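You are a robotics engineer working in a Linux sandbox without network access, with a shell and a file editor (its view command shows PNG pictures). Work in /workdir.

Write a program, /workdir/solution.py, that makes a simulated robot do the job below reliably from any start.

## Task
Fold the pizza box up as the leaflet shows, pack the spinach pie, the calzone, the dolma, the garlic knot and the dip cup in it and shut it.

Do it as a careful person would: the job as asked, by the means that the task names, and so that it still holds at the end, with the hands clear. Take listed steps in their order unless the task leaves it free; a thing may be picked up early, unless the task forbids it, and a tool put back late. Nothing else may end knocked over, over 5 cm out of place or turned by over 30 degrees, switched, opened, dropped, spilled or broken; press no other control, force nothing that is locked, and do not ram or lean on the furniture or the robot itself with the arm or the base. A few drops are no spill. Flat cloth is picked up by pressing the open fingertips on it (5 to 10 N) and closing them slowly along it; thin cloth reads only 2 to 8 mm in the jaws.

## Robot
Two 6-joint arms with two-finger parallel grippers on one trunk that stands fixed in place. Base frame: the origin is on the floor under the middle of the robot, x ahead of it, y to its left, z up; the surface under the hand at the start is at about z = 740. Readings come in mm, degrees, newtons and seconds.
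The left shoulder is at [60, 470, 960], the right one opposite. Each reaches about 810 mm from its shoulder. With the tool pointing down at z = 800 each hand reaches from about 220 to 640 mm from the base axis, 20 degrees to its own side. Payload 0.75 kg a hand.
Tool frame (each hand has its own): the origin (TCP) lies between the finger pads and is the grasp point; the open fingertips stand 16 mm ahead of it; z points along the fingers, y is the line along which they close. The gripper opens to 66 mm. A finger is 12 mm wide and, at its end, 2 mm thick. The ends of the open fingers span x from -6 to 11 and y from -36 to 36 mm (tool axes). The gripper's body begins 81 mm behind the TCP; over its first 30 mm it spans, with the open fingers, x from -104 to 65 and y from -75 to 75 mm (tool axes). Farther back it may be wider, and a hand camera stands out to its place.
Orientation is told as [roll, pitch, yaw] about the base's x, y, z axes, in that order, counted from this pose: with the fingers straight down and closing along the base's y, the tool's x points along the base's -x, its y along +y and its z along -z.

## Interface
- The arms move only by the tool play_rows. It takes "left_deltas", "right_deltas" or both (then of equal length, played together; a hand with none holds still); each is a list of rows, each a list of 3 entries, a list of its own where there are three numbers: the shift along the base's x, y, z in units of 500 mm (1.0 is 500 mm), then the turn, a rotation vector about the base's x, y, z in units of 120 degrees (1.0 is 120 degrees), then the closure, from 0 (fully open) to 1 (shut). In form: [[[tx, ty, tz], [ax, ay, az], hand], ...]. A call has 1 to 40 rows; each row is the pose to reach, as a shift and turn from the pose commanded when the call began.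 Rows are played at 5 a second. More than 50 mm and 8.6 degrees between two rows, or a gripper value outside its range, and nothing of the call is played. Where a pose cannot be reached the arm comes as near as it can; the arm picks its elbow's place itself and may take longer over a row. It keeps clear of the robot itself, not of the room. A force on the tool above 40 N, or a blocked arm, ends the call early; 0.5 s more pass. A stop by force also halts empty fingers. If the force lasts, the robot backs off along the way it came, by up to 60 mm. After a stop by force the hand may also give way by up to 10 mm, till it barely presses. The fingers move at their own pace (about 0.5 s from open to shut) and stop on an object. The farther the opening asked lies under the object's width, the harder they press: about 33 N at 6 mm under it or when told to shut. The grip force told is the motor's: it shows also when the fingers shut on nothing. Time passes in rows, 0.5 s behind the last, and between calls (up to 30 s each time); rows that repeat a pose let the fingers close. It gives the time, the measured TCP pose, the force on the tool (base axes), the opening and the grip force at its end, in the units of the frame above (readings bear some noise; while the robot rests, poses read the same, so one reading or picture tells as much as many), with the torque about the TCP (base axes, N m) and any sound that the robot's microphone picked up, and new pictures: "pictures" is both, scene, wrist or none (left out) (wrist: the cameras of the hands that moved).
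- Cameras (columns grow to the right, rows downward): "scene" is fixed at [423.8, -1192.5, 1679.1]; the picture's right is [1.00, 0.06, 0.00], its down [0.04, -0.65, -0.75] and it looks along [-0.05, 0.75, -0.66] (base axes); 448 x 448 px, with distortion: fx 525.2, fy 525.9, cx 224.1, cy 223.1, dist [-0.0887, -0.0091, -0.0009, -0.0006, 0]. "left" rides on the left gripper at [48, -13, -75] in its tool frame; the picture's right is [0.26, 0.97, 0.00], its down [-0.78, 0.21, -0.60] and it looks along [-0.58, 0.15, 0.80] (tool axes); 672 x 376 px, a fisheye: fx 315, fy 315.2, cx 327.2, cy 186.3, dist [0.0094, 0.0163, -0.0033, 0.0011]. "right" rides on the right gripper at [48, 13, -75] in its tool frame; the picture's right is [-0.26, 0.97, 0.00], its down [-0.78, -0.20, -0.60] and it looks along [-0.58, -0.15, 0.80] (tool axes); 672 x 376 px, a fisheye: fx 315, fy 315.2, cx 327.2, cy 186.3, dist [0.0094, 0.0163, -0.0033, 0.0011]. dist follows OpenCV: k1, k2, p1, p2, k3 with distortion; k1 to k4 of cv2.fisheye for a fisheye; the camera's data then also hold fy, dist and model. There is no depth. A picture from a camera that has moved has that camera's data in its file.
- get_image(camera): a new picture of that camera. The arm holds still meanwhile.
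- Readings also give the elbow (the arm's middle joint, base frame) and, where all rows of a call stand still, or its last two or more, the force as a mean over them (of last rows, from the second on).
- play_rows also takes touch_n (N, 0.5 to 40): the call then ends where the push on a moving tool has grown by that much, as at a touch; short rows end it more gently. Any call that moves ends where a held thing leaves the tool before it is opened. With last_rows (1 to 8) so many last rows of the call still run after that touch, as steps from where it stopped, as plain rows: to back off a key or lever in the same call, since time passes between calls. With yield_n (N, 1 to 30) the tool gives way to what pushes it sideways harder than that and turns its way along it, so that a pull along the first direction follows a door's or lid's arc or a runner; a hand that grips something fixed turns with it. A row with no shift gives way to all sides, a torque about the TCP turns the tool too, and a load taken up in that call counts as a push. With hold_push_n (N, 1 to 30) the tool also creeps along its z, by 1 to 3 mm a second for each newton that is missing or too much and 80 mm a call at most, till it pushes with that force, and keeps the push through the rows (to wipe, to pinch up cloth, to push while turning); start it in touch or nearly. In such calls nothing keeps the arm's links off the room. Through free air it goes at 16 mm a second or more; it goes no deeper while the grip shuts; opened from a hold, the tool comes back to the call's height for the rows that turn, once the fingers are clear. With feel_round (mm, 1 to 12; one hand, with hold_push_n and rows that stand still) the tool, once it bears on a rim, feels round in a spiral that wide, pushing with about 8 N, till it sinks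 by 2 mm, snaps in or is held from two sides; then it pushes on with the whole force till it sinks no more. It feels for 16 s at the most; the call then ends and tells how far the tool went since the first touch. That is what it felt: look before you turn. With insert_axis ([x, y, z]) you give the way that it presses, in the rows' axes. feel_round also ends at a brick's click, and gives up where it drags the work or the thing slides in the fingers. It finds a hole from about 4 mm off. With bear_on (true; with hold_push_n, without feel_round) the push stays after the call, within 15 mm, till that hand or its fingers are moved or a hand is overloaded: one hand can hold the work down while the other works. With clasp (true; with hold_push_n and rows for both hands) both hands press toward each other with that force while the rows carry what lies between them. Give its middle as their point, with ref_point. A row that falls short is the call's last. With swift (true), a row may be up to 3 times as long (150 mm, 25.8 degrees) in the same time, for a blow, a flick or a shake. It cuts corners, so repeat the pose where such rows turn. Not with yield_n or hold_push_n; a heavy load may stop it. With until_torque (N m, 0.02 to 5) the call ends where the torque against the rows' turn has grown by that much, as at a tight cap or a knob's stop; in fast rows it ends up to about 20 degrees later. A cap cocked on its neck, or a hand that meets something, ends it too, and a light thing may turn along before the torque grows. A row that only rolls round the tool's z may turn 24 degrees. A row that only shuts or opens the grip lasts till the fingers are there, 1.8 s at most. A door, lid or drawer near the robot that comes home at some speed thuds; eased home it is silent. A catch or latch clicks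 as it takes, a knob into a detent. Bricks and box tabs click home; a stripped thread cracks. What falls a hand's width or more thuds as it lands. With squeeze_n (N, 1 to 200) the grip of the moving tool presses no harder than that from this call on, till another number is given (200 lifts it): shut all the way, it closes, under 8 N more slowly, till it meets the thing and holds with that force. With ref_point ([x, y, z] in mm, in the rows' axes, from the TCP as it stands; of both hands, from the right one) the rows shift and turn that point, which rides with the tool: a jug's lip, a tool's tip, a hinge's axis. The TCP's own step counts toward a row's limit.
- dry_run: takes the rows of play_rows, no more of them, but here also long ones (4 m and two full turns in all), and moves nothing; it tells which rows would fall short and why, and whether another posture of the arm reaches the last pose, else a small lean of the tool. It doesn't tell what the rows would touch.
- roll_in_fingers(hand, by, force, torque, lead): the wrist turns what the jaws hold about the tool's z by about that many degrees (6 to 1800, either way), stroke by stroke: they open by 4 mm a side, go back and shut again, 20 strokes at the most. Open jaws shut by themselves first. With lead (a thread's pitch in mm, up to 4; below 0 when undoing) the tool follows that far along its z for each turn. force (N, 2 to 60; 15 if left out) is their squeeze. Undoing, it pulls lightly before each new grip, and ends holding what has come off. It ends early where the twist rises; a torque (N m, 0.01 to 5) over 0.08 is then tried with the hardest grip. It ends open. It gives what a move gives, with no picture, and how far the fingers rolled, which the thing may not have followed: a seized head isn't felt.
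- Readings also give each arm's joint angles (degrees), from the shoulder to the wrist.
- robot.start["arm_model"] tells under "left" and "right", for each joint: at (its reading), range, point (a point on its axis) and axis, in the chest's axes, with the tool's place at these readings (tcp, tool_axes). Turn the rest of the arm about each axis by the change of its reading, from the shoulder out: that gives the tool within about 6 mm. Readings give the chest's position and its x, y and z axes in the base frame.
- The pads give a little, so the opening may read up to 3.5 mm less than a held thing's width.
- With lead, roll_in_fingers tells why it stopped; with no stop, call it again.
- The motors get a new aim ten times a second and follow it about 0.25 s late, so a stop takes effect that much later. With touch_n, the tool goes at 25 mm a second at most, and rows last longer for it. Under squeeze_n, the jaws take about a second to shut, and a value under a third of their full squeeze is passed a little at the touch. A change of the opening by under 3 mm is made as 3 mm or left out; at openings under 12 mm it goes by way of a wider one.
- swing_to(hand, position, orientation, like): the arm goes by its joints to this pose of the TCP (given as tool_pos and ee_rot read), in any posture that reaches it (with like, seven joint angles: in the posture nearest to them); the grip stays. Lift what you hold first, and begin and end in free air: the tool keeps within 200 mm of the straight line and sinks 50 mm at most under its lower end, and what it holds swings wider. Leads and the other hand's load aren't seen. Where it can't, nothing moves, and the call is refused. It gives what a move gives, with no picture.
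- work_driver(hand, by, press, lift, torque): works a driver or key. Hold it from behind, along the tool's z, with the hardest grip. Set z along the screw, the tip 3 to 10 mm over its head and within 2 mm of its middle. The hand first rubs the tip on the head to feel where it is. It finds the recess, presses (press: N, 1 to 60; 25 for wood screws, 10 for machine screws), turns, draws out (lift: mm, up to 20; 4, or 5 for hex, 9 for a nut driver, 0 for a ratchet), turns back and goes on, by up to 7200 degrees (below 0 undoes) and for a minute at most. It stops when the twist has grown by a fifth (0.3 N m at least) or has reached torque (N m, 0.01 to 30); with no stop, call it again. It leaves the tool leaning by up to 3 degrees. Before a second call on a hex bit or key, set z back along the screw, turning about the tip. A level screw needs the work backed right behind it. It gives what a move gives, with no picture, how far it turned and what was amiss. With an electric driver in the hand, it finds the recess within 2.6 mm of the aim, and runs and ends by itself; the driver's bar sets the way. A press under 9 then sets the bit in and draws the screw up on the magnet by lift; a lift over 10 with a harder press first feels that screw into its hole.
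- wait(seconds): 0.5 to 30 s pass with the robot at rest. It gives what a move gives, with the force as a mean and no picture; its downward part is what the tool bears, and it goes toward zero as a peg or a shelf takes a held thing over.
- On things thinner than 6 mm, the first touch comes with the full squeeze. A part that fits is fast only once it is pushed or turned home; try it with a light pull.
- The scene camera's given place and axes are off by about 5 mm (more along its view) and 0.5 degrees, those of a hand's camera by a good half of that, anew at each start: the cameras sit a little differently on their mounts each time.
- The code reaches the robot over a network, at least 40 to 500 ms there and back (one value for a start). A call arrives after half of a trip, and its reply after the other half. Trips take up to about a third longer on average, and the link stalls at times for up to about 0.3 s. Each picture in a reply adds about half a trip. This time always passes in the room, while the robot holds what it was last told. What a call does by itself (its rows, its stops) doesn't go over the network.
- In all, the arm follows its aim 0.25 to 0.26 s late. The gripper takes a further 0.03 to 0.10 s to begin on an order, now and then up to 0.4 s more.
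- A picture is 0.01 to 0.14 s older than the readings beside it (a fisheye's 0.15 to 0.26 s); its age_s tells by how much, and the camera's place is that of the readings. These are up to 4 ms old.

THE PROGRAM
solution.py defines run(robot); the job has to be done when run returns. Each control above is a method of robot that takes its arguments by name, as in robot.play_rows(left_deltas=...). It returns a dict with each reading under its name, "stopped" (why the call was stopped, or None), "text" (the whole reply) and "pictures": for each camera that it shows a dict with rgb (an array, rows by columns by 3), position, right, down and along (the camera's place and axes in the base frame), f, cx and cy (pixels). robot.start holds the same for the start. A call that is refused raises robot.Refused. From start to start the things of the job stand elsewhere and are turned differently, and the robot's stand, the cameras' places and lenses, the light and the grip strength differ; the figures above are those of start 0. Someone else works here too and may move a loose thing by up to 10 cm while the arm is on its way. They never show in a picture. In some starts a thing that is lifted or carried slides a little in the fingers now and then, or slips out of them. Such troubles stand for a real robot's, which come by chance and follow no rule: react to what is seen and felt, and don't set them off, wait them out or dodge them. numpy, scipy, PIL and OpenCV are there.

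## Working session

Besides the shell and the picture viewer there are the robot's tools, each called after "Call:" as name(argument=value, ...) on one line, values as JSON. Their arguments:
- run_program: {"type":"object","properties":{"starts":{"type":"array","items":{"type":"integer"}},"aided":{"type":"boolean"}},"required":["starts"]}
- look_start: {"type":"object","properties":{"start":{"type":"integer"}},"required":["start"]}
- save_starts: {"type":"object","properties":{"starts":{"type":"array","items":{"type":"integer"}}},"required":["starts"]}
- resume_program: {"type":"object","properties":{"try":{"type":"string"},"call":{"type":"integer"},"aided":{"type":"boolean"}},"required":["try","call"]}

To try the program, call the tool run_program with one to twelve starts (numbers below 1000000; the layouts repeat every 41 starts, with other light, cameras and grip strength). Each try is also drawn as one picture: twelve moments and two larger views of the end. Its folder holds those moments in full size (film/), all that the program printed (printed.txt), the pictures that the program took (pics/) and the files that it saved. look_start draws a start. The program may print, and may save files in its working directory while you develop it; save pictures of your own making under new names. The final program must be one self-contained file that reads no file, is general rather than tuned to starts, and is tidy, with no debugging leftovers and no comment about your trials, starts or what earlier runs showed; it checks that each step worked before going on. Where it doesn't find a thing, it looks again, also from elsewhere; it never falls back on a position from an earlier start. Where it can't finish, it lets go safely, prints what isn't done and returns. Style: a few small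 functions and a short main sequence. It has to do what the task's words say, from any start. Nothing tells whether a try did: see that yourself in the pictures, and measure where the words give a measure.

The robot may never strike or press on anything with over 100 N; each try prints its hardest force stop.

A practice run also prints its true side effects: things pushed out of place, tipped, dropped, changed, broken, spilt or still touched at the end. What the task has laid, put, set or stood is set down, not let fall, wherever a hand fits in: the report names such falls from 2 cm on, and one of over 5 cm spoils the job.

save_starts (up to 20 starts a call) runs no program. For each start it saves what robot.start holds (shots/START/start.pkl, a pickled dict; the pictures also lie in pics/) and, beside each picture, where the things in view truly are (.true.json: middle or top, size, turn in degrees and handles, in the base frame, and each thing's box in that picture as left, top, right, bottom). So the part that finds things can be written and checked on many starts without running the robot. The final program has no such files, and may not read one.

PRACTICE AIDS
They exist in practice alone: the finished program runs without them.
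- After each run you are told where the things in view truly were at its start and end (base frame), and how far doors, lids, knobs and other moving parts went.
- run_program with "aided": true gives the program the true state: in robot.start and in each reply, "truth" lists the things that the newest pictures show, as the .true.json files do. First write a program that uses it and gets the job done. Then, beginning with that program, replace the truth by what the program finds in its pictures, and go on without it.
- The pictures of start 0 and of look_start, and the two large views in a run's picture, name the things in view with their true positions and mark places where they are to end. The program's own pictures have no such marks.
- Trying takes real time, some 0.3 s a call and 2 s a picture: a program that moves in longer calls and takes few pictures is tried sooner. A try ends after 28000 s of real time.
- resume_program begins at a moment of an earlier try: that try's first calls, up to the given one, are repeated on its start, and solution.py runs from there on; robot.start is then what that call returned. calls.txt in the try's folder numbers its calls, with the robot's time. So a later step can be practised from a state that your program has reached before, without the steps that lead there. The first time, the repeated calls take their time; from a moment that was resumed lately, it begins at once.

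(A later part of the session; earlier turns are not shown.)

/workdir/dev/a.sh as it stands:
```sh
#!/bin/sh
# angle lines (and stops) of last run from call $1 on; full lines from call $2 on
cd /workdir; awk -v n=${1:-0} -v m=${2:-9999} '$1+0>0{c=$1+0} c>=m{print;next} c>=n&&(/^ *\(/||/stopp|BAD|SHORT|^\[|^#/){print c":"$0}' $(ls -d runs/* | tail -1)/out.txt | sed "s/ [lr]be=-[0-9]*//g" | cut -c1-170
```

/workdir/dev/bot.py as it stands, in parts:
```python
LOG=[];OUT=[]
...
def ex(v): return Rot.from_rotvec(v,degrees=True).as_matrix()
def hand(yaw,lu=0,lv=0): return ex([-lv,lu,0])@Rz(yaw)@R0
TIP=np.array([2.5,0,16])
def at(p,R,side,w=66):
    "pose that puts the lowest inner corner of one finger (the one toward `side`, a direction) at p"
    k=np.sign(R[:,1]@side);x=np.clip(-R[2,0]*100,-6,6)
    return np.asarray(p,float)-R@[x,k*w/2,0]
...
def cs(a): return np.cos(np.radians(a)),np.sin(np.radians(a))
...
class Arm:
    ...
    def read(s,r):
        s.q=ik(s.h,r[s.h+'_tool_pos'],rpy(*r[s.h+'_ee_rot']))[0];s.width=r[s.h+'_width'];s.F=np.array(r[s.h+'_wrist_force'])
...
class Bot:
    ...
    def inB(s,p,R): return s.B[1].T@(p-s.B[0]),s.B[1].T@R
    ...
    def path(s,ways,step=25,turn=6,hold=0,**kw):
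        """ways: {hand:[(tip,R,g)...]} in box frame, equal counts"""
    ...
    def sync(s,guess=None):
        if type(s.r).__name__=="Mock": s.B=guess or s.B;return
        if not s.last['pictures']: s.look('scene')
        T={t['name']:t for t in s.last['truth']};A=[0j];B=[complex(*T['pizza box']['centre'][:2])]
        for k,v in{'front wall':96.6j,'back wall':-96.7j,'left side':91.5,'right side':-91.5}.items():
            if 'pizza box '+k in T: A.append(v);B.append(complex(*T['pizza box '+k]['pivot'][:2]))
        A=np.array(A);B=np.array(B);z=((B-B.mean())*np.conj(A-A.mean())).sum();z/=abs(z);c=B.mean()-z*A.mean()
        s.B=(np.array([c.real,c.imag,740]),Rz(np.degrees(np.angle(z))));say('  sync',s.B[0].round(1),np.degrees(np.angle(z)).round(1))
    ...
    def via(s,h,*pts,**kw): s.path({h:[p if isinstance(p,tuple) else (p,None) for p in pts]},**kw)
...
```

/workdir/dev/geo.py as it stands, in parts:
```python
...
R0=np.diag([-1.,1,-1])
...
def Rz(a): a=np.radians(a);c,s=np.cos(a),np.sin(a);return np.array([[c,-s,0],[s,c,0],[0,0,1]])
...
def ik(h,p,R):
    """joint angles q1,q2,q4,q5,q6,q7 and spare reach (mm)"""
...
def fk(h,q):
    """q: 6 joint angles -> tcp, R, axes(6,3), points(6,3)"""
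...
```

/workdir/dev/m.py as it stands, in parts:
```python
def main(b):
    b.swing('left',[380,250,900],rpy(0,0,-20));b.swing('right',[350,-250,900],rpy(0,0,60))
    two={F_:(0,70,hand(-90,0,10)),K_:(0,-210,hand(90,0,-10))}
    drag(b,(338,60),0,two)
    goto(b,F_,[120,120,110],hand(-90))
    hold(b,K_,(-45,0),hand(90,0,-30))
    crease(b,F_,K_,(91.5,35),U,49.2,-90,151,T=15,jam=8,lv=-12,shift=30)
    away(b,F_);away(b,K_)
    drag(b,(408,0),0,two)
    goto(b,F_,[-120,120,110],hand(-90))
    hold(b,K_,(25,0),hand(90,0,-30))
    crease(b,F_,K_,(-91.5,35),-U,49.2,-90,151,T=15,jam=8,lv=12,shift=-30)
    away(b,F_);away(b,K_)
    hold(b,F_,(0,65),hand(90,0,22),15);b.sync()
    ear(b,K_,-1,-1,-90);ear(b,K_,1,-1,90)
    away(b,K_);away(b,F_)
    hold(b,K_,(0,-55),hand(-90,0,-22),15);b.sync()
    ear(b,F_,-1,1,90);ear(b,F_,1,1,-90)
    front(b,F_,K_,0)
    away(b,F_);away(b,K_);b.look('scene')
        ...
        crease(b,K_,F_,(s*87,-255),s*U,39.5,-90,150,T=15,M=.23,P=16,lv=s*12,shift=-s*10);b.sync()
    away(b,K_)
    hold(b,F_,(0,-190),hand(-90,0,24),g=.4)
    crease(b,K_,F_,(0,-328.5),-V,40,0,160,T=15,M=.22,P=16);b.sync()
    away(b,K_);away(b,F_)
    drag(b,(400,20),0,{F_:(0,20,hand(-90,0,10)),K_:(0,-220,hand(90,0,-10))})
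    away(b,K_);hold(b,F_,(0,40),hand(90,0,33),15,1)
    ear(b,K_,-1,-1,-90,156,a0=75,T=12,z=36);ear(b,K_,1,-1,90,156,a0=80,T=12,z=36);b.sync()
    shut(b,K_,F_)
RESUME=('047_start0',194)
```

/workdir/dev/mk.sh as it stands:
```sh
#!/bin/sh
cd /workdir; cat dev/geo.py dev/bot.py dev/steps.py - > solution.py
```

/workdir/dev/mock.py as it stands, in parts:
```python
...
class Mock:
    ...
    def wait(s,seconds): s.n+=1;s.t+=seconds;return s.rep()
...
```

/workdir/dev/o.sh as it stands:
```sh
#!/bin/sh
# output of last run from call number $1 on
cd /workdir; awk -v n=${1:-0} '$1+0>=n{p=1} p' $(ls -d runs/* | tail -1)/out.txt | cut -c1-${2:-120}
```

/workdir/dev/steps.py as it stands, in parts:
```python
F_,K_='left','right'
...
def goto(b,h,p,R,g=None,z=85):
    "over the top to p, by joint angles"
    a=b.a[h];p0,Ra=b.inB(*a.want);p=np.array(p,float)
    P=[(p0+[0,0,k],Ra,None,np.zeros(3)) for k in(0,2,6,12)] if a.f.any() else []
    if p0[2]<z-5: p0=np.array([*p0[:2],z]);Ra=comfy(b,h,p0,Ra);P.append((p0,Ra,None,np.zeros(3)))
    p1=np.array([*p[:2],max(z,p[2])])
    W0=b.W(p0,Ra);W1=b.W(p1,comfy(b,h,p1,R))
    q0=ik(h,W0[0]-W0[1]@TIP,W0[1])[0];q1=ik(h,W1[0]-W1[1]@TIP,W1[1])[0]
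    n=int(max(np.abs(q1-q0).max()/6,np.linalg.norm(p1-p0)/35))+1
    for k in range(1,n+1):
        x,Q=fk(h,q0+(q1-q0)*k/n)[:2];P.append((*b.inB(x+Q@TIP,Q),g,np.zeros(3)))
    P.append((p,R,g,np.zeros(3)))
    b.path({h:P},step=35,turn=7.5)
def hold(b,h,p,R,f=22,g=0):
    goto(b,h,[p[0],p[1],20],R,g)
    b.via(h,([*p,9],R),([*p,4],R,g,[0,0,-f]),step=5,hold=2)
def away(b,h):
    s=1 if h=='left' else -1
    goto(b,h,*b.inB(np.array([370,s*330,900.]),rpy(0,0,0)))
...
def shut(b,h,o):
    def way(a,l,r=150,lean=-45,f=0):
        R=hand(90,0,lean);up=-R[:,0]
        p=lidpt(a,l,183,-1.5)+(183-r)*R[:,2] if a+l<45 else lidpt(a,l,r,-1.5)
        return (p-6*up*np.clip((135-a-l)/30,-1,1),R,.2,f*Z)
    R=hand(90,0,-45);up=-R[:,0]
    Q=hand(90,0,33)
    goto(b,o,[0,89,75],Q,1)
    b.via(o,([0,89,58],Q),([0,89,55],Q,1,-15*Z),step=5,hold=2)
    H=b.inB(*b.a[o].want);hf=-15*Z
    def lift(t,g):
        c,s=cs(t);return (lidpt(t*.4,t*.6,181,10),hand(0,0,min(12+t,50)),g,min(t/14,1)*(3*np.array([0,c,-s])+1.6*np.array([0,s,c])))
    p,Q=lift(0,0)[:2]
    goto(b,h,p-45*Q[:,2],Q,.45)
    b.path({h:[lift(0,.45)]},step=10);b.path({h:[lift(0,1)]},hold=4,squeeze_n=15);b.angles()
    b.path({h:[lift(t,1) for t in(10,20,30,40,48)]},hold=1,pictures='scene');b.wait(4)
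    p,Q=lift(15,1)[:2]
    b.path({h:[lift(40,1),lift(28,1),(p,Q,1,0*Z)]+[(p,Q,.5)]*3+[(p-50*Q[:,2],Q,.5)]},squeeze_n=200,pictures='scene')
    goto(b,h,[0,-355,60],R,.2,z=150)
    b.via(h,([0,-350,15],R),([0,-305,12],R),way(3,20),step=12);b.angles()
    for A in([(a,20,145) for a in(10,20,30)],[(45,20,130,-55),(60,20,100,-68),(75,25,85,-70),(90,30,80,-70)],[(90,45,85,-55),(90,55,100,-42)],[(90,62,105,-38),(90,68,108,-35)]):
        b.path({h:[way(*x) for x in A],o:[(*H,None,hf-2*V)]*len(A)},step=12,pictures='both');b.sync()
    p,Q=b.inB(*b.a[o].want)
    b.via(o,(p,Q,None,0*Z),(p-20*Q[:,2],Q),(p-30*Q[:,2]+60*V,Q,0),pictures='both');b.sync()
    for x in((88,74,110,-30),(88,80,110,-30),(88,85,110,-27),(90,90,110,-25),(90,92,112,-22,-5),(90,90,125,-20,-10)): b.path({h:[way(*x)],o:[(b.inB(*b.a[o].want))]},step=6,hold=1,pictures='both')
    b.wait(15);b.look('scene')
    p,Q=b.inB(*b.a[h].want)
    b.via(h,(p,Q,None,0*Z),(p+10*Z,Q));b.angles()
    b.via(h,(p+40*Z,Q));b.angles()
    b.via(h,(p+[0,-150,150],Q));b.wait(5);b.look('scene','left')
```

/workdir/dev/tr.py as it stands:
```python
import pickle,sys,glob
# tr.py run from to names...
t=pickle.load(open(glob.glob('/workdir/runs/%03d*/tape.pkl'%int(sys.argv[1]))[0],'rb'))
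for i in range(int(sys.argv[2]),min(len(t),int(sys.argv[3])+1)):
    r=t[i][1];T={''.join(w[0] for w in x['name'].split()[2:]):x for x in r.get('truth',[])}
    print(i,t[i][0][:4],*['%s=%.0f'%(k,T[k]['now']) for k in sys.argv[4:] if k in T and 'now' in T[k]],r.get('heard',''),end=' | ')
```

Call:
resume_program(try="047_start0", call=194, aided=true)

```text
start 0: the program ran to its end; ended at 753 s after 12 calls; force stops 0; side effects: side box lid is still touched; picture: runs/050_start0/film.png
truly, at the start (base frame, mm): pizza box middle [398.0, -18.0, 741.0], turned 173.0 degrees; spinach pie middle [447.0, 289.0, 751.0], turned -113.0 degrees; pizza box inside top [398.0, -20.0, 743.0], turned 173.0 degrees; calzone middle [420.0, 380.0, 751.0], turned -29.0 degrees; dolma middle [316.0, -420.0, 750.0], turned 179.0 degrees; garlic knot middle [314.0, -585.0, 751.0], turned -111.0 degrees; dip cup middle [571.0, 173.0, 752.0], turned -172.0 degrees; pizza box right front ear middle [299.0, 118.0, 741.0], turned to -0.0 degrees (shut 90.0, open 0.0); pizza box front wall middle [414.0, 102.0, 741.0], turned to -0.0 degrees (shut 90.0, open 0.0); pizza box wall top middle [417.0, 130.0, 741.0], turned to -0.0 degrees (shut 90.0, open 0.0); pizza box inner wall middle [421.0, 157.0, 741.0], turned to 0.0 degrees (shut 90.0, open 0.0); pizza box right side middle [283.0, -3.0, 741.0], turned to 0.0 degrees (shut 90.0, open 0.0); pizza box left front ear middle [529.0, 88.0, 741.0], turned to -0.0 degrees (shut 90.0, open 0.0); pizza box left side middle [513.0, -33.0, 741.0], turned to 0.0 degrees (shut 90.0, open 0.0); pizza box right back ear middle [267.0, -123.0, 741.0], turned to 0.0 degrees (shut 90.0, open 0.0); pizza box back wall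 middle [382.0, -138.0, 741.0], turned to -0.0 degrees (shut 90.0, open 0.0)
truly, at the end (base frame, mm): pizza box middle [413.0, 209.0, 763.0], turned 178.0 degrees; dolma middle [316.0, -420.0, 750.0], turned 179.0 degrees; garlic knot middle [314.0, -585.0, 751.0], turned -111.0 degrees; dip cup middle [571.0, 173.0, 752.0], turned -172.0 degrees; pizza box lid middle [406.0, -2.0, 858.0], turned to 19.1 degrees (shut 90.0, open 0.0); pizza box back wall middle [409.0, 92.0, 792.0], turned to 7.2 degrees (shut 90.0, open 0.0); pizza box right back ear middle [347.0, 127.0, 806.0], turned to 93.2 degrees (shut 90.0, open 0.0); pizza box lid flap middle [404.0, -58.0, 929.0], turned to 101.0 degrees (shut 90.0, open 0.0); pizza box left back ear middle [474.0, 122.0, 806.0], turned to 92.2 degrees (shut 90.0, open 0.0); pizza box left lid wing middle [497.0, 4.0, 875.0], turned to 79.4 degrees (shut 90.0, open 0.0); pizza box right lid wing middle [319.0, 10.0, 875.0], turned to 89.5 degrees (shut 90.0, open 0.0); pizza box right side middle [322.0, 217.0, 787.0], turned to 90.7 degrees (shut 90.0, open 0.0); pizza box left side middle [504.0, 212.0, 787.0], turned to 91.4 degrees (shut 90.0, open 0.0); pizza box inner wall middle [416.0, 302.0, 767.0], turned to 85.0 degrees (shut 90.0, open 0.0); pizza box wall top middle [416.0, 311.0, 790.0], turned to 94.2 degrees (shut 90.0, open 0.0); leaflet middle [739.0, -232.0, 873.0], turned -70.0 degrees
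truly, parts that move: pizza box right front ear turns from 90 (shut) to 0 (open) degrees: -0 at the start, -0 to -0 on the way, -0 at the end; pizza box front wall turns from 90 (shut) to 0 (open) degrees: -0 at the start, -0 to 90 on the way, 90 at the end; pizza box wall top turns from 90 (shut) to 0 (open) degrees: -0 at the start, -0 to 95.1 on the way, 94.2 at the end; pizza box inner wall turns from 90 (shut) to 0 (open) degrees: 0 at the start, 0 to 85 on the way, 85 at the end; pizza box right side turns from 90 (shut) to 0 (open) degrees: 0 at the start, 0 to 90.7 on the way, 90.7 at the end; pizza box left front ear turns from 90 (shut) to 0 (open) degrees: -0 at the start, -0 to -0 on the way, -0 at the end; pizza box left side turns from 90 (shut) to 0 (open) degrees: 0 at the start, 0 to 91.5 on the way, 91.4 at the end; pizza box right back ear turns from 90 (shut) to 0 (open) degrees: 0 at the start, 0 to 93.4 on the way, 93.2 at the end
```

```bash
cd /workdir; sh dev/o.sh 195 200
```

```text
195 l [-0 89 75.] e [0.3 1.2 0.5] F [ 0 -0 2.] w 0.0 
196 l [-0 89 55.] e [-1.7 2.2 -1.3] F [ 1 -0 19.] w 0.0 
197 r [ 0 -317 56.] e [-2.8 -1.1 1.1] F [-1 0 1.] w 35.9 
198 r [ -0 -327 12.] e [-1.3 -0.2 1.5] F [1 1 2.] w 35.9 
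199 r [ -0 -327 12.] e [-3.4 5.8 -0.9] F [-0 3 1.] w 2.1 
  (408, 45, 742, 178, 1) fw=90 iw=84 lf=101 llw=79 ls=91 rbe=93 rlw=90 rs=91 wt=95
200 r [ -0 -257 159.] e [-1.9 0.8 -2.5] F [-6 -8 1.] w 2.1 
  (408, 45, 743, 178, 1) bw=16 fw=90 iw=84 lf=93 lid=31 llw=79 ls=91 rlw=90 rs=91 wt=95
202 r [ 0 -295 108.] e [1.2 1.1 1.2] F [ 1 0 -4.] w 32.9 
  (408, 45, 742, 178, 0) fw=90 iw=84 lf=101 lid=10 llw=79 ls=91 rlw=90 rs=91 wt=95
203 r [ 0 -355 60.] e [0 0.9 1.8] F [ 1 -0 2.] w 52.9 
204 r [ 0 -296 47.] e [ 2.1 -9.6 -0.9] F [ 3 -6 -3.] w 52.9 
  (409, 46, 741, 179, 0) fw=90 iw=84 lf=101 lid=20 llw=79 ls=91 rlw=90 rs=91 wt=95
205 r [ 0 -238 132.] e [ 0.8 -1.2 -1.5] F [ 0 0 -4.] w 52.9 
205 l [-0 89 55.] e [-2.3 1.4 -1.6] F [-1 3 19.] w 0.0 
  (410, 46, 742, 179, 1) fw=90 iw=84 lf=101 lid=34 llw=79 ls=91 rlw=90 rs=91 wt=95
 sync [409.5 46.1 740 ] -1.1
206 r [ -0 -59 118.] e [-0.9 -0.5 -0.5] F [-4 -4 2.] w 52.9 
206 l [-0 89 55.] e [-8.1 1.8 -4.7] F [-0 0 2.] w 0.0 
  (413, 209, 763, 178, 13) bw=7 iw=85 lbe=92 lf=101 lid=19 llw=79 ls=91 rbe=93 rlw=90 rs=91 wt=94
 sync [412.8 209.7 740 ] -1.8
BAD POSE right [411.82 179.85 851.25] [ 51.81 67 28.39 42.12 50.03 -51.96] 7.299639327659293
```

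View /workdir/runs/050_start0/film.png

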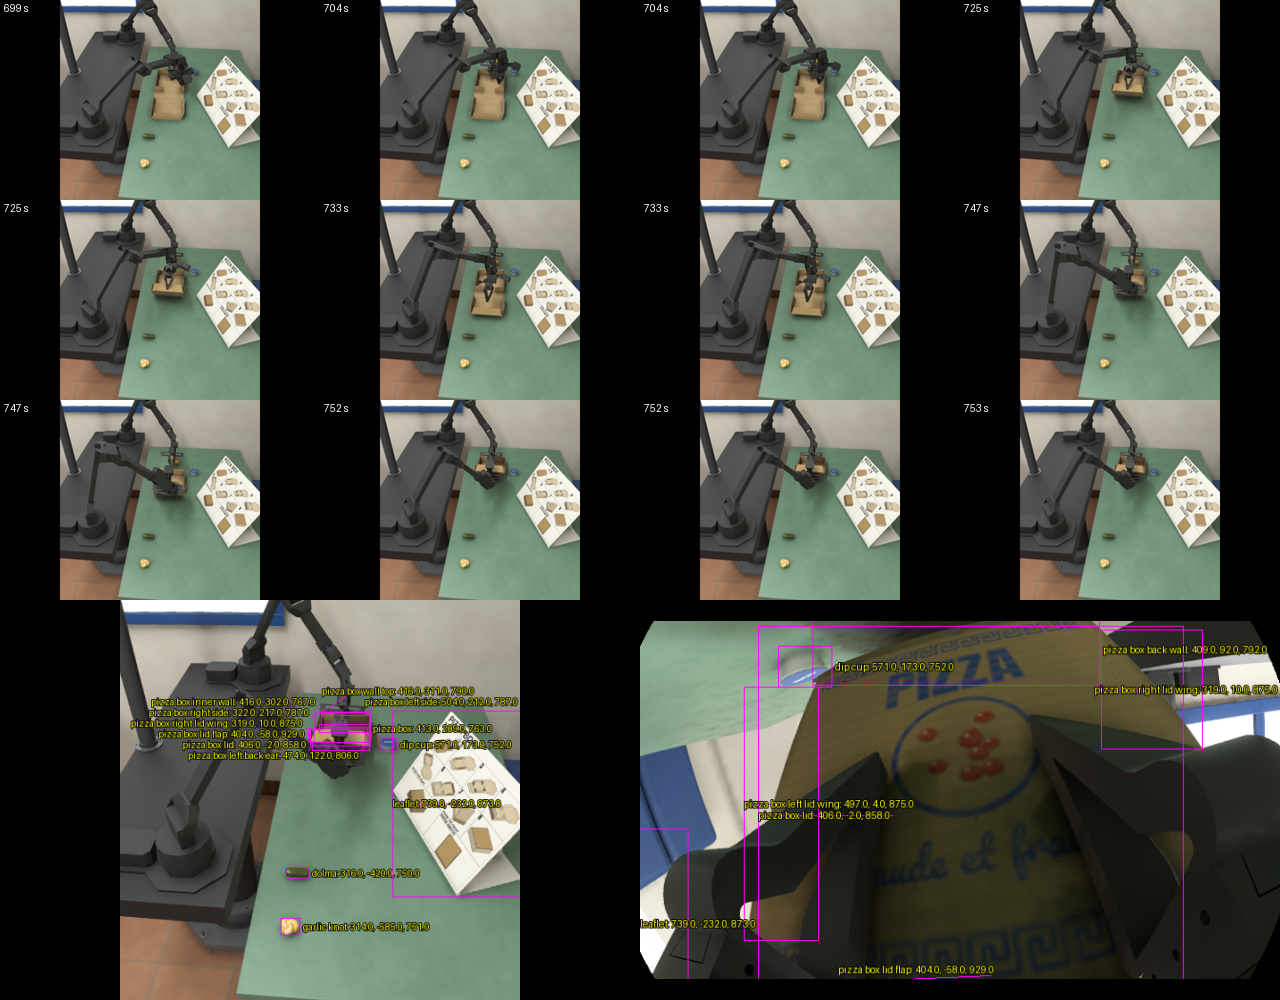

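```bash
cd /workdir; python - <<'E'
s=open('dev/steps.py').read()
s=s.replace('''    Q=hand(90,0,33)
    goto(b,o,[0,89,75],Q,1)
    b.via(o,([0,89,58],Q),([0,89,55],Q,1,-15*Z),step=5,hold=2)
    H=b.inB(*b.a[o].want);hf=-15*Z
''','''    Q=hand(0,-50,0)
    goto(b,o,[-52,93.2,75],Q,.55)
    b.via(o,([-52,93.2,36],Q),step=10,hold=1)
    b.via(o,([-52,93.2,36],Q,1),hold=4)
    b.via(o,([-52,93.2,36],Q,1,-8*Z),hold=1)
    H=b.inB(*b.a[o].want);hf=-8*Z
''')
s=s.replace('''b.via(o,(p,Q,None,0*Z),(p-20*Q[:,2],Q),(p-30*Q[:,2]+60*V,Q,0),pictures='both');b.sync()''','''b.via(o,(p,Q,None,0*Z),*[(p,Q,.7)]*3,(p-70*Q[:,2],Q),(p-70*Q[:,2]+100*V,Q,0),pictures='both');b.sync()''')
s=s.replace("[(90,62,105,-38),(90,68,108,-35)]","[(90,62,105,-38)]").replace("for x in((88,74,110,-30)","for x in((90,68,108,-35),(88,74,110,-30)")
open('dev/steps.py','w').write(s)
E
sh dev/mk.sh < dev/m.py; python dev/mock.py | tail -8
```

```text
call 213 {'platform left': 7}
call 214 {'platform left': 7}
call 215 {'platform left': 7}
call 216 {'platform left': 7}
call 217 {'platform left': 7}
call 218 {'platform left': 7}
call 219 {'platform left': 7}
[] 227 calls 600 s
```

Call:
resume_program(try="047_start0", call=194, aided=true)

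```text
start 0: the program ran to its end; ended at 765 s after 16 calls; force stops 0; side effects: side box roll is still touched; side box right side is still touched; picture: runs/051_start0/film.png
truly, at the start (base frame, mm): pizza box middle [398.0, -18.0, 741.0], turned 173.0 degrees; spinach pie middle [447.0, 289.0, 751.0], turned -113.0 degrees; pizza box inside top [398.0, -20.0, 743.0], turned 173.0 degrees; calzone middle [420.0, 380.0, 751.0], turned -29.0 degrees; dolma middle [316.0, -420.0, 750.0], turned 179.0 degrees; garlic knot middle [314.0, -585.0, 751.0], turned -111.0 degrees; dip cup middle [571.0, 173.0, 752.0], turned -172.0 degrees; pizza box right front ear middle [299.0, 118.0, 741.0], turned to -0.0 degrees (shut 90.0, open 0.0); pizza box front wall middle [414.0, 102.0, 741.0], turned to -0.0 degrees (shut 90.0, open 0.0); pizza box wall top middle [417.0, 130.0, 741.0], turned to -0.0 degrees (shut 90.0, open 0.0); pizza box inner wall middle [421.0, 157.0, 741.0], turned to 0.0 degrees (shut 90.0, open 0.0); pizza box right side middle [283.0, -3.0, 741.0], turned to 0.0 degrees (shut 90.0, open 0.0); pizza box left front ear middle [529.0, 88.0, 741.0], turned to -0.0 degrees (shut 90.0, open 0.0); pizza box left side middle [513.0, -33.0, 741.0], turned to 0.0 degrees (shut 90.0, open 0.0); pizza box right back ear middle [267.0, -123.0, 741.0], turned to 0.0 degrees (shut 90.0, open 0.0); pizza box back wall middle [382.0, -138.0, 741.0], turned to -0.0 degrees (shut 90.0, open 0.0)
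truly, at the end (base frame, mm): pizza box middle [365.0, 184.0, 742.0], turned 169.0 degrees; pizza box inside top [365.0, 182.0, 743.0], turned 169.0 degrees; calzone middle [420.0, 380.0, 751.0], turned -29.0 degrees; dolma middle [316.0, -420.0, 750.0], turned 179.0 degrees; garlic knot middle [314.0, -585.0, 751.0], turned -111.0 degrees; dip cup middle [571.0, 173.0, 752.0], turned -172.0 degrees; pizza box right front ear middle [321.0, 287.0, 766.0], turned to 89.6 degrees (shut 90.0, open 0.0); pizza box wall top middle [382.0, 275.0, 790.0], turned to 94.8 degrees (shut 90.0, open 0.0); pizza box inner wall middle [381.0, 272.0, 766.0], turned to 84.4 degrees (shut 90.0, open 0.0); pizza box front wall middle [383.0, 279.0, 766.0], turned to 89.5 degrees (shut 90.0, open 0.0); pizza box right side middle [275.0, 200.0, 766.0], turned to 90.6 degrees (shut 90.0, open 0.0); pizza box left back ear middle [410.0, 81.0, 765.0], turned to 92.1 degrees (shut 90.0, open 0.0); pizza box left side middle [454.0, 167.0, 766.0], turned to 91.4 degrees (shut 90.0, open 0.0); pizza box right back ear middle [285.0, 105.0, 766.0], turned to 93.0 degrees (shut 90.0, open 0.0); pizza box back wall middle [343.0, 64.0, 742.0], turned to -0.1 degrees (shut 90.0, open 0.0); pizza box lid middle [321.0, -50.0, 742.0], turned to 0.0 degrees (shut 90.0, open 0.0)
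truly, parts that move: pizza box right front ear turns from 90 (shut) to 0 (open) degrees: -0 at the start, -0 to 89.6 on the way, 89.6 at the end; pizza box front wall turns from 90 (shut) to 0 (open) degrees: -0 at the start, -0 to 89.5 on the way, 89.5 at the end; pizza box wall top turns from 90 (shut) to 0 (open) degrees: -0 at the start, -0 to 95.1 on the way, 94.8 at the end; pizza box inner wall turns from 90 (shut) to 0 (open) degrees: 0 at the start, 0 to 84.4 on the way, 84.4 at the end; pizza box right side turns from 90 (shut) to 0 (open) degrees: 0 at the start, 0 to 90.7 on the way, 90.6 at the end; pizza box left front ear turns from 90 (shut) to 0 (open) degrees: -0 at the start, -0 to 89.6 on the way, 89.6 at the end; pizza box left side turns from 90 (shut) to 0 (open) degrees: 0 at the start, 0 to 91.5 on the way, 91.4 at the end; pizza box right back ear turns from 90 (shut) to 0 (open) degrees: 0 at the start, 0 to 93.4 on the way, 93 at the end
```

```bash
cd /workdir; sh dev/o.sh 195 200
```

```text
195 l [-52 93 75.] e [-0.4 2.7 -0.6] F [-0 -1 2.] w 29.9 
196 l [-52 93 36.] e [ 0.8 0.5 -0.4] F [-1 3 4.] w 30.1 
197 l [-52 93 36.] e [ 0.3 -0.2 -1.2] F [-1 2 2.] w 0.0 
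198 l [-52 93 36.] e [ 0.3 -1.2 -1.6] F [ 0 0 10.] w 0.0 
199 r [ 0 -317 56.] e [ 0.5 -0.6 0.4] F [2 1 1.] w 35.9 
200 r [ -0 -327 12.] e [ 0.4 -0.7 -0.3] F [1 1 2.] w 35.9 
201 r [ -0 -327 12.] e [ 0.6 -1.9 -1.9] F [0 0 1.] w 0.5 
  (400, 101, 742, 173, 0) fw=90 iw=84 lf=102 llw=79 ls=91 rbe=93 rs=91 wt=95
202 r [ -0 -257 159.] e [-4.6 6.7 -1.3] F [-5 -6 -0.] w 0.5 
  (400, 101, 742, 173, 0) fw=90 iw=84 lbe=92 lf=102 llw=79 ls=91 rbe=93 rs=91 wt=95
204 r [ 0 -295 108.] e [-0.9 2.3 -0.6] F [ 0 0 -4.] w 33.4 
  (400, 101, 742, 173, 0) fw=90 iw=84 lf=102 llw=79 ls=91 rbe=93 rs=91 wt=95
205 r [ 0 -355 60.] e [-0.4 1.3 2.1] F [1 0 1.] w 52.4 
206 r [ 0 -296 47.] e [-1.7 -0.3 0.2] F [ 3 0 -3.] w 52.4 
  (400, 101, 742, 173, 0) fw=90 iw=84 lf=102 llw=79 ls=91 rbe=93 rs=91 wt=95
207 r [ 0 -238 132.] e [ 0.9 0.1 -0.2] F [ 1 -0 -3.] w 52.4 
207 l [-52 93 36.] e [ 0.5 -0.9 -1.9] F [1 2 8.] w 0.0 
  (400, 101, 742, 173, 0) fw=90 iw=84 lf=102 llw=79 ls=91 rbe=93 rs=91 wt=95
 sync [400 101.3 740 ] -7.2
208 r [ -0 -59 118.] e [-2.4 0.8 1.9] F [-3 -5 2.] w 52.4 
208 l [-52 93 36.] e [-4.9 -2.3 -3.6] F [ 0 -3 -4.] w 0.0 
  (387, 130, 742, 172, 0) fw=90 iw=84 lbe=92 lfe=90 rbe=93 rfe=90 rs=91 wt=95
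 sync [386.9 129.7 740 ] -8.3
209 r [ -0 -14 110.] e [-1.2 0.7 0.4] F [-4 -7 0.] w 52.4 
209 l [-52 93 36.] e [-3.4 -3.7 -2.4] F [ 1 -3 -3.] w 0.0 
  (376, 158, 742, 171, 0) fw=90 iw=84 lbe=92 ls=91 rbe=93 rfe=90 rs=91 wt=95
 sync [376.4 157.6 740 ] -9.2
210 r [ -0 -2 103.] e [ 0.2 -2 1.8] F [-5 -9 1.] w 52.4 
210 l [-52 93 36.] e [-3.8 -5.3 -1.9] F [ 2 -4 -2.] w 0.0 
  (365, 183, 742, 169, 0) fw=90 iw=84 lbe=92 ls=91 rbe=93 rfe=90 rs=91 wt=95
 sync [365 183.2 740 ] -10.6
BAD POSE left [305.31 364.76 821 ] [ 44.72 2.35 169.62 -143.42 43.33 172.32] 492.5784850636455
```

```bash
cd /workdir; python dev/tr.py 51 193 197 fw; python - <<'E'
import pickle
t=pickle.load(open('/workdir/runs/051_start0/tape.pkl','rb'))
for i in range(190,200):
    r=t[i][1];print(i,[x['centre'] for x in r.get('truth',[]) if x['name']=='pizza box'],r.get('left_tool_pos'))
E
python - <<'E'
import sys;sys.path.insert(0,'/workdir/dev')
from geo import *
exec(open('/workdir/dev/bot.py').read())
q=[ik('left',np.array(p)-R@TIP,R)[0] for p,R in(([408,81,825],hand(90,0,33)),([356,133,825],hand(0,-50,0)))]
print(q)
for k in np.linspace(0,1,9):
    x,Q=fk('left',q[0]+(q[1]-q[0])*k)[:2];print(x+Q@TIP)
E
```

```text
193 wait  | 194 play  | 195 play fw=90  | 196 play fw=90  | 197 play fw=90  | 190 [[411.0, 40.0, 743.0]] [408.4, 78.5, 763.2]
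191 [[411.0, 40.0, 743.0]] [408.3, 78.5, 763.1]
192 [[410.0, 40.0, 742.0]] [408.2, 78.0, 762.9]
193 [[410.0, 40.0, 742.0]] [408.0, 77.7, 762.8]
194 [[410.0, 41.0, 742.0]] [407.9, 78.0, 762.5]
195 [[400.0, 101.0, 742.0]] [345.6, 126.7, 828.8]
196 [[400.0, 101.0, 741.0]] [345.6, 124.8, 788.5]
197 [[400.0, 101.0, 742.0]] [345.2, 124.2, 787.7]
198 [[400.0, 101.0, 742.0]] [345.1, 123.2, 787.3]
199 [[400.0, 101.0, 742.0]] [345.1, 123.3, 787.3]
[array([37.75, 30.42, 97.43, 43.25, 38.94, 96.52]), array([ 68.56,  25.34, 117.82, -77.26,  46.97, 130.23])]
[408.  81. 825.]
[375.34  99.9  800.31]
[353.56 122.84 782.9 ]
[342.55 145.32 773.39]
[340.76 163.01 771.79]
[345.33 172.28 777.5 ]
[352.38 170.7  789.37]
[357.43 157.35 805.83]
[356. 133. 825.]
```

```bash
cd /workdir; python - <<'E'
s=open('dev/steps.py').read()
s=s.replace("x,Q=fk(h,q0+(q1-q0)*k/n)[:2];P.append((*b.inB(x+Q@TIP,Q),g,np.zeros(3)))","x,Q=fk(h,q0+(q1-q0)*k/n)[:2];x,Q=b.inB(x+Q@TIP,Q)\n        if len(LOG)>=194: x[2]=p0[2]+(p1[2]-p0[2])*k/n\n        P.append((x,Q,g,np.zeros(3)))")
open('dev/steps.py','w').write(s)
E
sh dev/mk.sh < dev/m.py; python dev/mock.py | tail -2
```

```text
call 219 {'platform left': 7}
[] 227 calls 600 s
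```

Call:
resume_program(try="047_start0", call=194, aided=true)

```text
start 0: the program ran to its end; ended at 767 s after 17 calls; force stops 0; side effects: side box lid is still touched; picture: runs/052_start0/film.png
truly, at the start (base frame, mm): pizza box middle [398.0, -18.0, 741.0], turned 173.0 degrees; spinach pie middle [447.0, 289.0, 751.0], turned -113.0 degrees; pizza box inside top [398.0, -20.0, 743.0], turned 173.0 degrees; calzone middle [420.0, 380.0, 751.0], turned -29.0 degrees; dolma middle [316.0, -420.0, 750.0], turned 179.0 degrees; garlic knot middle [314.0, -585.0, 751.0], turned -111.0 degrees; dip cup middle [571.0, 173.0, 752.0], turned -172.0 degrees; pizza box right front ear middle [299.0, 118.0, 741.0], turned to -0.0 degrees (shut 90.0, open 0.0); pizza box front wall middle [414.0, 102.0, 741.0], turned to -0.0 degrees (shut 90.0, open 0.0); pizza box wall top middle [417.0, 130.0, 741.0], turned to -0.0 degrees (shut 90.0, open 0.0); pizza box inner wall middle [421.0, 157.0, 741.0], turned to 0.0 degrees (shut 90.0, open 0.0); pizza box right side middle [283.0, -3.0, 741.0], turned to 0.0 degrees (shut 90.0, open 0.0); pizza box left front ear middle [529.0, 88.0, 741.0], turned to -0.0 degrees (shut 90.0, open 0.0); pizza box left side middle [513.0, -33.0, 741.0], turned to 0.0 degrees (shut 90.0, open 0.0); pizza box right back ear middle [267.0, -123.0, 741.0], turned to 0.0 degrees (shut 90.0, open 0.0); pizza box back wall middle [382.0, -138.0, 741.0], turned to -0.0 degrees (shut 90.0, open 0.0)
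truly, at the end (base frame, mm): pizza box middle [395.0, 105.0, 741.0], turned -163.0 degrees; spinach pie middle [447.0, 289.0, 751.0], turned -113.0 degrees; pizza box inside top [395.0, 103.0, 743.0], turned -163.0 degrees; calzone middle [420.0, 380.0, 751.0], turned -29.0 degrees; dolma middle [316.0, -420.0, 750.0], turned 179.0 degrees; garlic knot middle [314.0, -585.0, 751.0], turned -111.0 degrees; dip cup middle [571.0, 173.0, 752.0], turned -172.0 degrees; pizza box lid middle [405.0, 71.0, 860.0], turned to 40.1 degrees (shut 90.0, open 0.0); pizza box right lid wing middle [317.0, 61.0, 849.0], turned to 89.5 degrees (shut 90.0, open 0.0); pizza box left lid wing middle [487.0, 113.0, 850.0], turned to 80.0 degrees (shut 90.0, open 0.0); pizza box back wall middle [423.0, 13.0, 766.0], turned to 90.9 degrees (shut 90.0, open 0.0); pizza box right front ear middle [308.0, 176.0, 766.0], turned to 89.6 degrees (shut 90.0, open 0.0); pizza box lid flap middle [384.0, 140.0, 913.0], turned to 100.7 degrees (shut 90.0, open 0.0); pizza box wall top middle [367.0, 194.0, 790.0], turned to 91.8 degrees (shut 90.0, open 0.0); pizza box left back ear middle [481.0, 40.0, 765.0], turned to 102.2 degrees (shut 90.0, open 0.0); pizza box right back ear middle [358.0, 2.0, 766.0], turned to 102.3 degrees (shut 90.0, open 0.0)
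truly, parts that move: pizza box right front ear turns from 90 (shut) to 0 (open) degrees: -0 at the start, -0 to 90 on the way, 89.6 at the end; pizza box front wall turns from 90 (shut) to 0 (open) degrees: -0 at the start, -0 to 90.5 on the way, 90.5 at the end; pizza box wall top turns from 90 (shut) to 0 (open) degrees: -0 at the start, -0 to 95.1 on the way, 91.8 at the end; pizza box inner wall turns from 90 (shut) to 0 (open) degrees: 0 at the start, 0 to 86.7 on the way, 86.7 at the end; pizza box right side turns from 90 (shut) to 0 (open) degrees: 0 at the start, 0 to 90.7 on the way, 89.6 at the end; pizza box left front ear turns from 90 (shut) to 0 (open) degrees: -0 at the start, -0 to -0 on the way, -0 at the end; pizza box left side turns from 90 (shut) to 0 (open) degrees: 0 at the start, 0 to 91.5 on the way, 91.4 at the end; pizza box right back ear turns from 90 (shut) to 0 (open) degrees: 0 at the start, 0 to 102.9 on the way, 102.3 at the end
```

```bash
cd /workdir; sh dev/o.sh 195 200
```

```text
195 l [-52 93 75.] e [-0.4 2.3 -0.9] F [-0 -1 2.] w 29.9 
196 l [-52 93 36.] e [ 1.7 -0 0.9] F [-1 3 5.] w 29.9 
197 l [-52 93 36.] e [ 1.7 -0.6 0.5] F [-1 2 5.] w 8.5 
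198 l [-52 93 36.] e [ 1.7 -0.7 0.5] F [ 0 0 12.] w 8.5 
199 r [ 0 -317 56.] e [ 0.2 -0.6 1.1] F [2 0 1.] w 35.9 
200 r [ -0 -327 12.] e [ 0.2 -0.8 -0 ] F [1 1 2.] w 35.9 
201 r [ -0 -327 12.] e [-2.1 3.4 -2.4] F [1 3 1.] w 2.1 
  (407, 43, 742, 178, 0) fw=90 iw=86 lf=101 llw=79 ls=91 rbe=93 rlw=90 rs=90 wt=94
202 r [ -0 -257 159.] e [ 0.2 0.8 -0.1] F [-5 -9 1.] w 2.1 
  (407, 43, 741, 178, 0) fw=90 iw=86 lf=93 lid=25 llw=79 ls=91 rbe=93 rlw=90 rs=90 wt=94
204 r [ 0 -295 108.] e [-0.7 1.3 -1 ] F [ 0 1 -3.] w 32.9 
  (407, 43, 741, 178, 0) fw=90 iw=86 lf=101 lid=8 llw=79 ls=91 rlw=90 rs=90 wt=94
205 r [ 0 -355 60.] e [0.2 0.4 2.3] F [ 2 -1 2.] w 52.9 
206 r [ 0 -296 47.] e [-1.5 -0.8 -0.2] F [ 4 -0 -4.] w 52.9 
  (407, 43, 741, 178, 0) fw=90 iw=86 lf=101 lid=13 llw=79 ls=91 rlw=90 rs=90 wt=94
207 r [ 0 -238 132.] e [ 0.5 -0.5 -1.2] F [ 1 -1 -4.] w 52.9 
207 l [-52 93 36.] e [ 1.2 -2.4 0.4] F [-1 2 12.] w 8.5 
  (407, 43, 742, 178, 0) fw=90 iw=86 lf=101 lid=27 llw=79 ls=91 rfe=90 rlw=90 rs=90 wt=94
 sync [407.2 43.1 740 ] -1.8
208 r [ -0 -59 118.] e [ 0.2 -2.4 0.5] F [-4 -4 2.] w 52.9 
208 l [-52 93 36.] e [-1 -0.9 0.5] F [ 3 -4 1.] w 8.5 
  (404, 47, 742, 179, 0) bw=90 fw=90 iw=86 lbe=92 lid=25 llw=79 rfe=90 rlw=90 rs=90 wt=94
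 sync [403.6 47.2 740 ] -1.4
209 r [ -0 -14 110.] e [ 15.7 -12.4 2.9] F [ -6 -15 7.] w 53.1 
209 l [-52 93 36.] e [3.4 6.4 0.4] F [1 3 6.] w 8.5 
  (411, 62, 745, -177, 2) bw=91 fw=90 iw=87 lbe=96 lid=41 llw=79 rfe=90 rlw=90 rs=90 wt=94
 sync [411.1 62 740 ] 3.0
210 r [ -0 -2 103.] e [ 22.9 -21.6 8 ] F [ -8 -17 9.] w 53.1 
210 l [-52 93 36.] e [5.9 8.8 0.4] F [-1 8 15.] w 8.7 
  (423, 82, 744, -171, 1) bw=91 fw=90 iw=87 lbe=104 lid=40 llw=80 rfe=90 rlw=90 rs=90 wt=94
 sync [422.6 82.2 740 ] 8.7
211 l [-110 185 81.] e [ 0.4 -1 -0.3] F [-0 -3 -4.] w 65.5 
  (395, 105, 741, -163, 0) bw=91 lbe=103 lf=101 lid=40 llw=80 rbe=103 rfe=90 rlw=90 wt=92
 sync [395.1 104.8 740 ] 16.8
BAD POSE right [393.15 111.16 834.99] [ 48.98 64.47 29.06 35.04 72.12 -63.05] 7.863993774173309
```

```bash
cd /workdir; python - <<'E'
s=open('dev/steps.py').read()
s+='''def refold(b,h,o,O,d,L,yaw,to,T,M=.23,lv=0,jam=0):
    O=np.array([*O,0.]);ax=np.cross(Z,d);H=b.inB(*b.a[o].want);hf=b.B[1].T@b.a[o].f*Z
    R=ex(d*lv)@ex(ax*11)@Rz(yaw)@R0;Ft=M/L*1000;r=L-14
    def way(a,w=0,k=1):
        c,s=cs(a);return (at(O+d*(r*c+1.5*s)+Z*(r*s+1.5-1.5*c),R,d,w),R,1-w/66,k*(Ft*(.9+a/300)+np.clip((a-130)*.5,0,jam))*(c*Z-s*d))
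    goto(b,h,at(O+d*22+Z*(r-3),R,d,0),R,1)
    Pth=[way(a,0,min(1,(a-70)/40)) for a in[*range(80,to,10),to]]
    b.path({h:Pth,o:[(*H,None,hf+.55*(-w[3]@d)*d) for w in Pth]},step=6,hold=1,pictures='scene')
    b.wait(T)
    Pth=[(p,R,g,f*.3) for p,R,g,f in Pth[::-1][:max(1,(to-95)//10)]]+[(at(O+Z*(L+25),R,d,0),R,1,0*Z)]
    b.path({h:Pth,o:[(*H,None,hf)]*len(Pth)},step=8,pictures='scene')
'''
open('dev/steps.py','w').write(s)
m=open('dev/m.py').read()
m=m.replace("    shut(b,K_,F_)","""    away(b,K_)
    hold(b,F_,(0,-120),hand(-90,0,24),16,1)
    for s in(1,-1): refold(b,K_,F_,(s*87,-255),s*U,39.5,-90,158,15,lv=s*12)
    away(b,K_);b.sync()
    shut(b,K_,F_)""")
open('dev/m.py','w').write(m)
E
sh dev/mk.sh < dev/m.py; python dev/mock.py | awk '$2>193'| head -20
```

```text
call 197 {'low body left': 18}
call 199 {'low body left': 29}
call 201 {'low body left': 30}
call 203 {'low body left': 29}
call 205 {'low body left': 28}
call 207 {'low body left': 29}
call 209 {'low body left': 34}
call 210 {'low body left': 39, 'platform left': 12}
call 211 {'platform left': 12, 'low body left': 39}
call 212 {'platform left': 10, 'low body left': 32}
call 220 {'low body right': 28}
call 221 {'platform left': 7, 'low body left': 32}
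call 222 {'platform left': 7, 'low body left': 33}
call 223 {'platform left': 7, 'low body left': 33}
call 224 {'platform left': 7, 'low body left': 33}
call 225 {'platform left': 2, 'low body left': 35}
call 226 {'platform left': 7}
call 227 {'platform left': 7}
call 228 {'platform left': 7}
call 229 {'platform left': 7}
```

Call:
resume_program(try="047_start0", call=194, aided=true)

```text
start 0: the program ran to its end; ended at 855 s after 38 calls; force stops 0; side effects: side box lid is still touched; picture: runs/053_start0/film.png
truly, at the start (base frame, mm): pizza box middle [398.0, -18.0, 741.0], turned 173.0 degrees; spinach pie middle [447.0, 289.0, 751.0], turned -113.0 degrees; pizza box inside top [398.0, -20.0, 743.0], turned 173.0 degrees; calzone middle [420.0, 380.0, 751.0], turned -29.0 degrees; dolma middle [316.0, -420.0, 750.0], turned 179.0 degrees; garlic knot middle [314.0, -585.0, 751.0], turned -111.0 degrees; dip cup middle [571.0, 173.0, 752.0], turned -172.0 degrees; pizza box right front ear middle [299.0, 118.0, 741.0], turned to -0.0 degrees (shut 90.0, open 0.0); pizza box front wall middle [414.0, 102.0, 741.0], turned to -0.0 degrees (shut 90.0, open 0.0); pizza box wall top middle [417.0, 130.0, 741.0], turned to -0.0 degrees (shut 90.0, open 0.0); pizza box inner wall middle [421.0, 157.0, 741.0], turned to 0.0 degrees (shut 90.0, open 0.0); pizza box right side middle [283.0, -3.0, 741.0], turned to 0.0 degrees (shut 90.0, open 0.0); pizza box left front ear middle [529.0, 88.0, 741.0], turned to -0.0 degrees (shut 90.0, open 0.0); pizza box left side middle [513.0, -33.0, 741.0], turned to 0.0 degrees (shut 90.0, open 0.0); pizza box right back ear middle [267.0, -123.0, 741.0], turned to 0.0 degrees (shut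 90.0, open 0.0); pizza box back wall middle [382.0, -138.0, 741.0], turned to -0.0 degrees (shut 90.0, open 0.0)
truly, at the end (base frame, mm): pizza box middle [404.0, 72.0, 741.0], turned 177.0 degrees; spinach pie middle [447.0, 289.0, 751.0], turned -113.0 degrees; pizza box inside top [404.0, 70.0, 743.0], turned 177.0 degrees; calzone middle [420.0, 380.0, 751.0], turned -29.0 degrees; dolma middle [316.0, -420.0, 750.0], turned 179.0 degrees; garlic knot middle [314.0, -585.0, 751.0], turned -111.0 degrees; dip cup middle [571.0, 173.0, 752.0], turned -172.0 degrees; pizza box lid middle [404.0, 67.0, 787.0], turned to 91.7 degrees (shut 90.0, open 0.0); pizza box left lid wing middle [489.0, 66.0, 768.0], turned to 97.4 degrees (shut 90.0, open 0.0); pizza box right lid wing middle [320.0, 74.0, 768.0], turned to 98.2 degrees (shut 90.0, open 0.0); pizza box wall top middle [409.0, 165.0, 790.0], turned to 93.4 degrees (shut 90.0, open 0.0); pizza box inner wall middle [408.0, 162.0, 766.0], turned to 85.7 degrees (shut 90.0, open 0.0); pizza box left side middle [495.0, 68.0, 766.0], turned to 91.3 degrees (shut 90.0, open 0.0); pizza box right side middle [313.0, 76.0, 766.0], turned to 90.2 degrees (shut 90.0, open 0.0); pizza box front wall middle [409.0, 169.0, 766.0], turned to 89.4 degrees (shut 90.0, open 0.0); pizza box back wall middle [400.0, -24.0, 766.0], turned to 90.6 degrees (shut 90.0, open 0.0)
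truly, parts that move: pizza box right front ear turns from 90 (shut) to 0 (open) degrees: -0 at the start, -0 to 89.6 on the way, 89.6 at the end; pizza box front wall turns from 90 (shut) to 0 (open) degrees: -0 at the start, -0 to 89.6 on the way, 89.4 at the end; pizza box wall top turns from 90 (shut) to 0 (open) degrees: -0 at the start, -0 to 95.1 on the way, 93.4 at the end; pizza box inner wall turns from 90 (shut) to 0 (open) degrees: 0 at the start, 0 to 85.9 on the way, 85.7 at the end; pizza box right side turns from 90 (shut) to 0 (open) degrees: 0 at the start, 0 to 90.7 on the way, 90.2 at the end; pizza box left front ear turns from 90 (shut) to 0 (open) degrees: -0 at the start, -0 to -0 on the way, -0 at the end; pizza box left side turns from 90 (shut) to 0 (open) degrees: 0 at the start, 0 to 91.5 on the way, 91.3 at the end; pizza box right back ear turns from 90 (shut) to 0 (open) degrees: 0 at the start, 0 to 93.4 on the way, 93.2 at the end
```

```bash
cd /workdir; sh dev/a.sh 195 222
```

```text
200:  (410, 46, 741, 178, 0) lbe=92 lf=102 llw=161 ls=91 rbe=93 rlw=90 rs=91
202:  (410, 46, 741, 178, 0) lbe=92 lf=102 llw=98 ls=91 rbe=93 rlw=90 rs=91
204:  (410, 45, 741, 178, 0) lbe=92 lf=102 llw=98 ls=91 rbe=93 rlw=162 rs=91
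206:  (410, 45, 741, 178, 0) lbe=92 lf=102 llw=98 ls=91 rbe=93 rlw=98 rs=91
207:  (410, 45, 741, 178, 0) lbe=92 lf=102 llw=98 ls=91 rbe=93 rlw=98 rs=91
216:  (409, 48, 742, 177, 0) fw=90 iw=86 lf=101 llw=98 ls=91 rlw=98 rs=91 wt=95
217:  (409, 48, 742, 177, 0) fw=90 iw=86 lf=93 lid=26 llw=98 ls=91 rbe=93 rlw=98 rs=90 wt=95
219:  (409, 48, 741, 177, 0) fw=90 iw=86 lf=101 lid=8 llw=98 ls=91 rlw=98 rs=90 wt=95
221:  (409, 48, 741, 177, 0) fw=90 iw=86 lf=101 lid=14 llw=98 ls=91 rlw=98 rs=90 wt=95
222 r [ 0 -238 132.] e [ 0.5 -2.4 -1 ] F [ 1 -0 -4.] w 52.9 
222 l [-52 93 36.] e [ 0.7 -2.3 1.8] F [ 0 3 12.] w 8.5 
  (410, 48, 742, 177, 0) fw=90 iw=86 lf=101 lid=27 llw=97 ls=91 rfe=90 rlw=98 rs=90 wt=95
 sync [409.7 47.9 740 ] -2.5
223 r [ 0 -59 118.] e [ 2.4 -1.2 1 ] F [-3 -4 3.] w 52.9 
223 l [-52 93 36.] e [-1.4 -2 1.8] F [ 2 -3 2.] w 8.5 
  (408, 50, 743, 177, 1) bw=90 fw=90 iw=86 lbe=92 lid=26 llw=97 rfe=90 rlw=98 rs=90 wt=95
 sync [407.6 50.2 740 ] -2.6
224 r [ -0 -14 110.] e [ 3.5 -3 -0.2] F [-4 -5 2.] w 52.9 
224 l [-52 93 36.] e [-0.5 -1.2 1.6] F [ 3 -3 3.] w 8.5 
  (408, 54, 743, 178, 1) bw=91 fw=90 iw=86 lbe=92 lid=51 llw=97 rfe=90 rlw=98 rs=90 wt=95
 sync [407.6 54.2 740 ] -2.0
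225 r [ -0 -2 103.] e [ 2.8 -3.1 0.4] F [-4 -8 1.] w 52.9 
225 l [-52 93 36.] e [-0.5 -2.9 1.7] F [ 4 -4 2.] w 8.5 
  (407, 56, 743, 178, 1) bw=91 fw=90 iw=86 lid=58 llw=97 ls=91 rfe=90 rlw=98 rs=90 wt=95
 sync [406.8 56.2 740 ] -1.8
226 l [-105 192 81.] e [ 0.9 -0.7 0.5] F [ 2 -3 -4.] w 66.0 
  (406, 60, 741, 178, 0) bw=91 lbe=92 lf=101 lid=57 llw=97 ls=91 rfe=90 rlw=98 rs=90 wt=93
 sync [405.8 60.2 740 ] -1.8
227 r [-0 7 95.] e [ 3.2 -1.1 2.4] F [-5 -7 1.] w 52.9 
227 l [-103 188 81.] e [ 0.8 -0.4 0.6] F [-0 -3 -4.] w 66.0 
  (405, 71, 741, 178, 0) bw=91 fw=89 lbe=92 lid=62 llw=97 ls=91 rfe=90 rlw=98 rs=90 wt=93
228 r [-0 10 89.] e [ 3.6 -0.4 2.1] F [-6 -7 2.] w 52.9 
228 l [-103 188 81.] e [ 0.7 -0.2 0.6] F [ 0 -4 -3.] w 66.0 
  (406, 72, 741, 178, 0) bw=91 fw=89 lbe=92 lid=65 llw=97 ls=91 rfe=90 rlw=98 rs=90 wt=93
229 r [-0 14 78.] e [ 3.6 -0.1 2.6] F [-5 -6 2.] w 52.9 
229 l [-103 188 81.] e [ 0.6 -0.2 0.4] F [ 1 -1 -3.] w 66.0 
  (406, 72, 741, 178, 0) bw=91 fw=89 lf=101 lid=72 llw=97 ls=91 rfe=90 rlw=98 rs=90 wt=93
230 r [-0 16 68.] e [ 2.4 -0.1 3.3] F [-6 -8 1.] w 52.9 
230 l [-103 188 81.] e [ 0.5 -0.2 0.5] F [ 1 -3 -3.] w 66.0 
  (405, 72, 741, 178, 0) bw=91 fw=89 lf=101 lid=77 llw=97 ls=91 rfe=90 rlw=98 rs=90 wt=93
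231 r [-0 19 55.] e [ 2.1 -0.4 1.4] F [-7 -9 1.] w 52.9 
231 l [-103 188 81.] e [ 0.5 -0.1 0.5] F [ 1 -3 -3.] w 66.0 
  (405, 73, 741, 178, 0) bw=91 fw=89 iw=86 lf=101 lid=87 llw=97 ls=91 rlw=98 rs=90 wt=93
232 r [ 0 21 50.] e [ 1.2 -2.8 -3.7] F [ -7 -10 6.] w 52.9 
232 l [-103 188 81.] e [0.4 0 0.6] F [ 0 -2 -3.] w 66.0 
  (404, 72, 741, 177, 0) bw=91 fw=89 iw=86 lid=92 llw=97 ls=91 rlw=98 rs=90 wt=93
BAD POSE right [406.68 89.72 792.81] [ 52.05 66.52 28.34 16.55 72.01 -37.28] 7.264974928836068
```

```bash
cd /workdir; python dev/tr.py 53 229 232 l lf; sed -i 's/,(90,90,125,-20,-10)): b.path/): b.path/' dev/steps.py; sed -i "s/^RESUME=.*/RESUME=('053_start0',232)/" dev/m.py; sh dev/mk.sh < dev/m.py; python dev/mock.py | tail -1
```

```text
229 play l=72 lf=101  | 230 play l=77 lf=101  | 231 play l=87 lf=101  | 232 play l=92  | [] 239 calls 663 s
```

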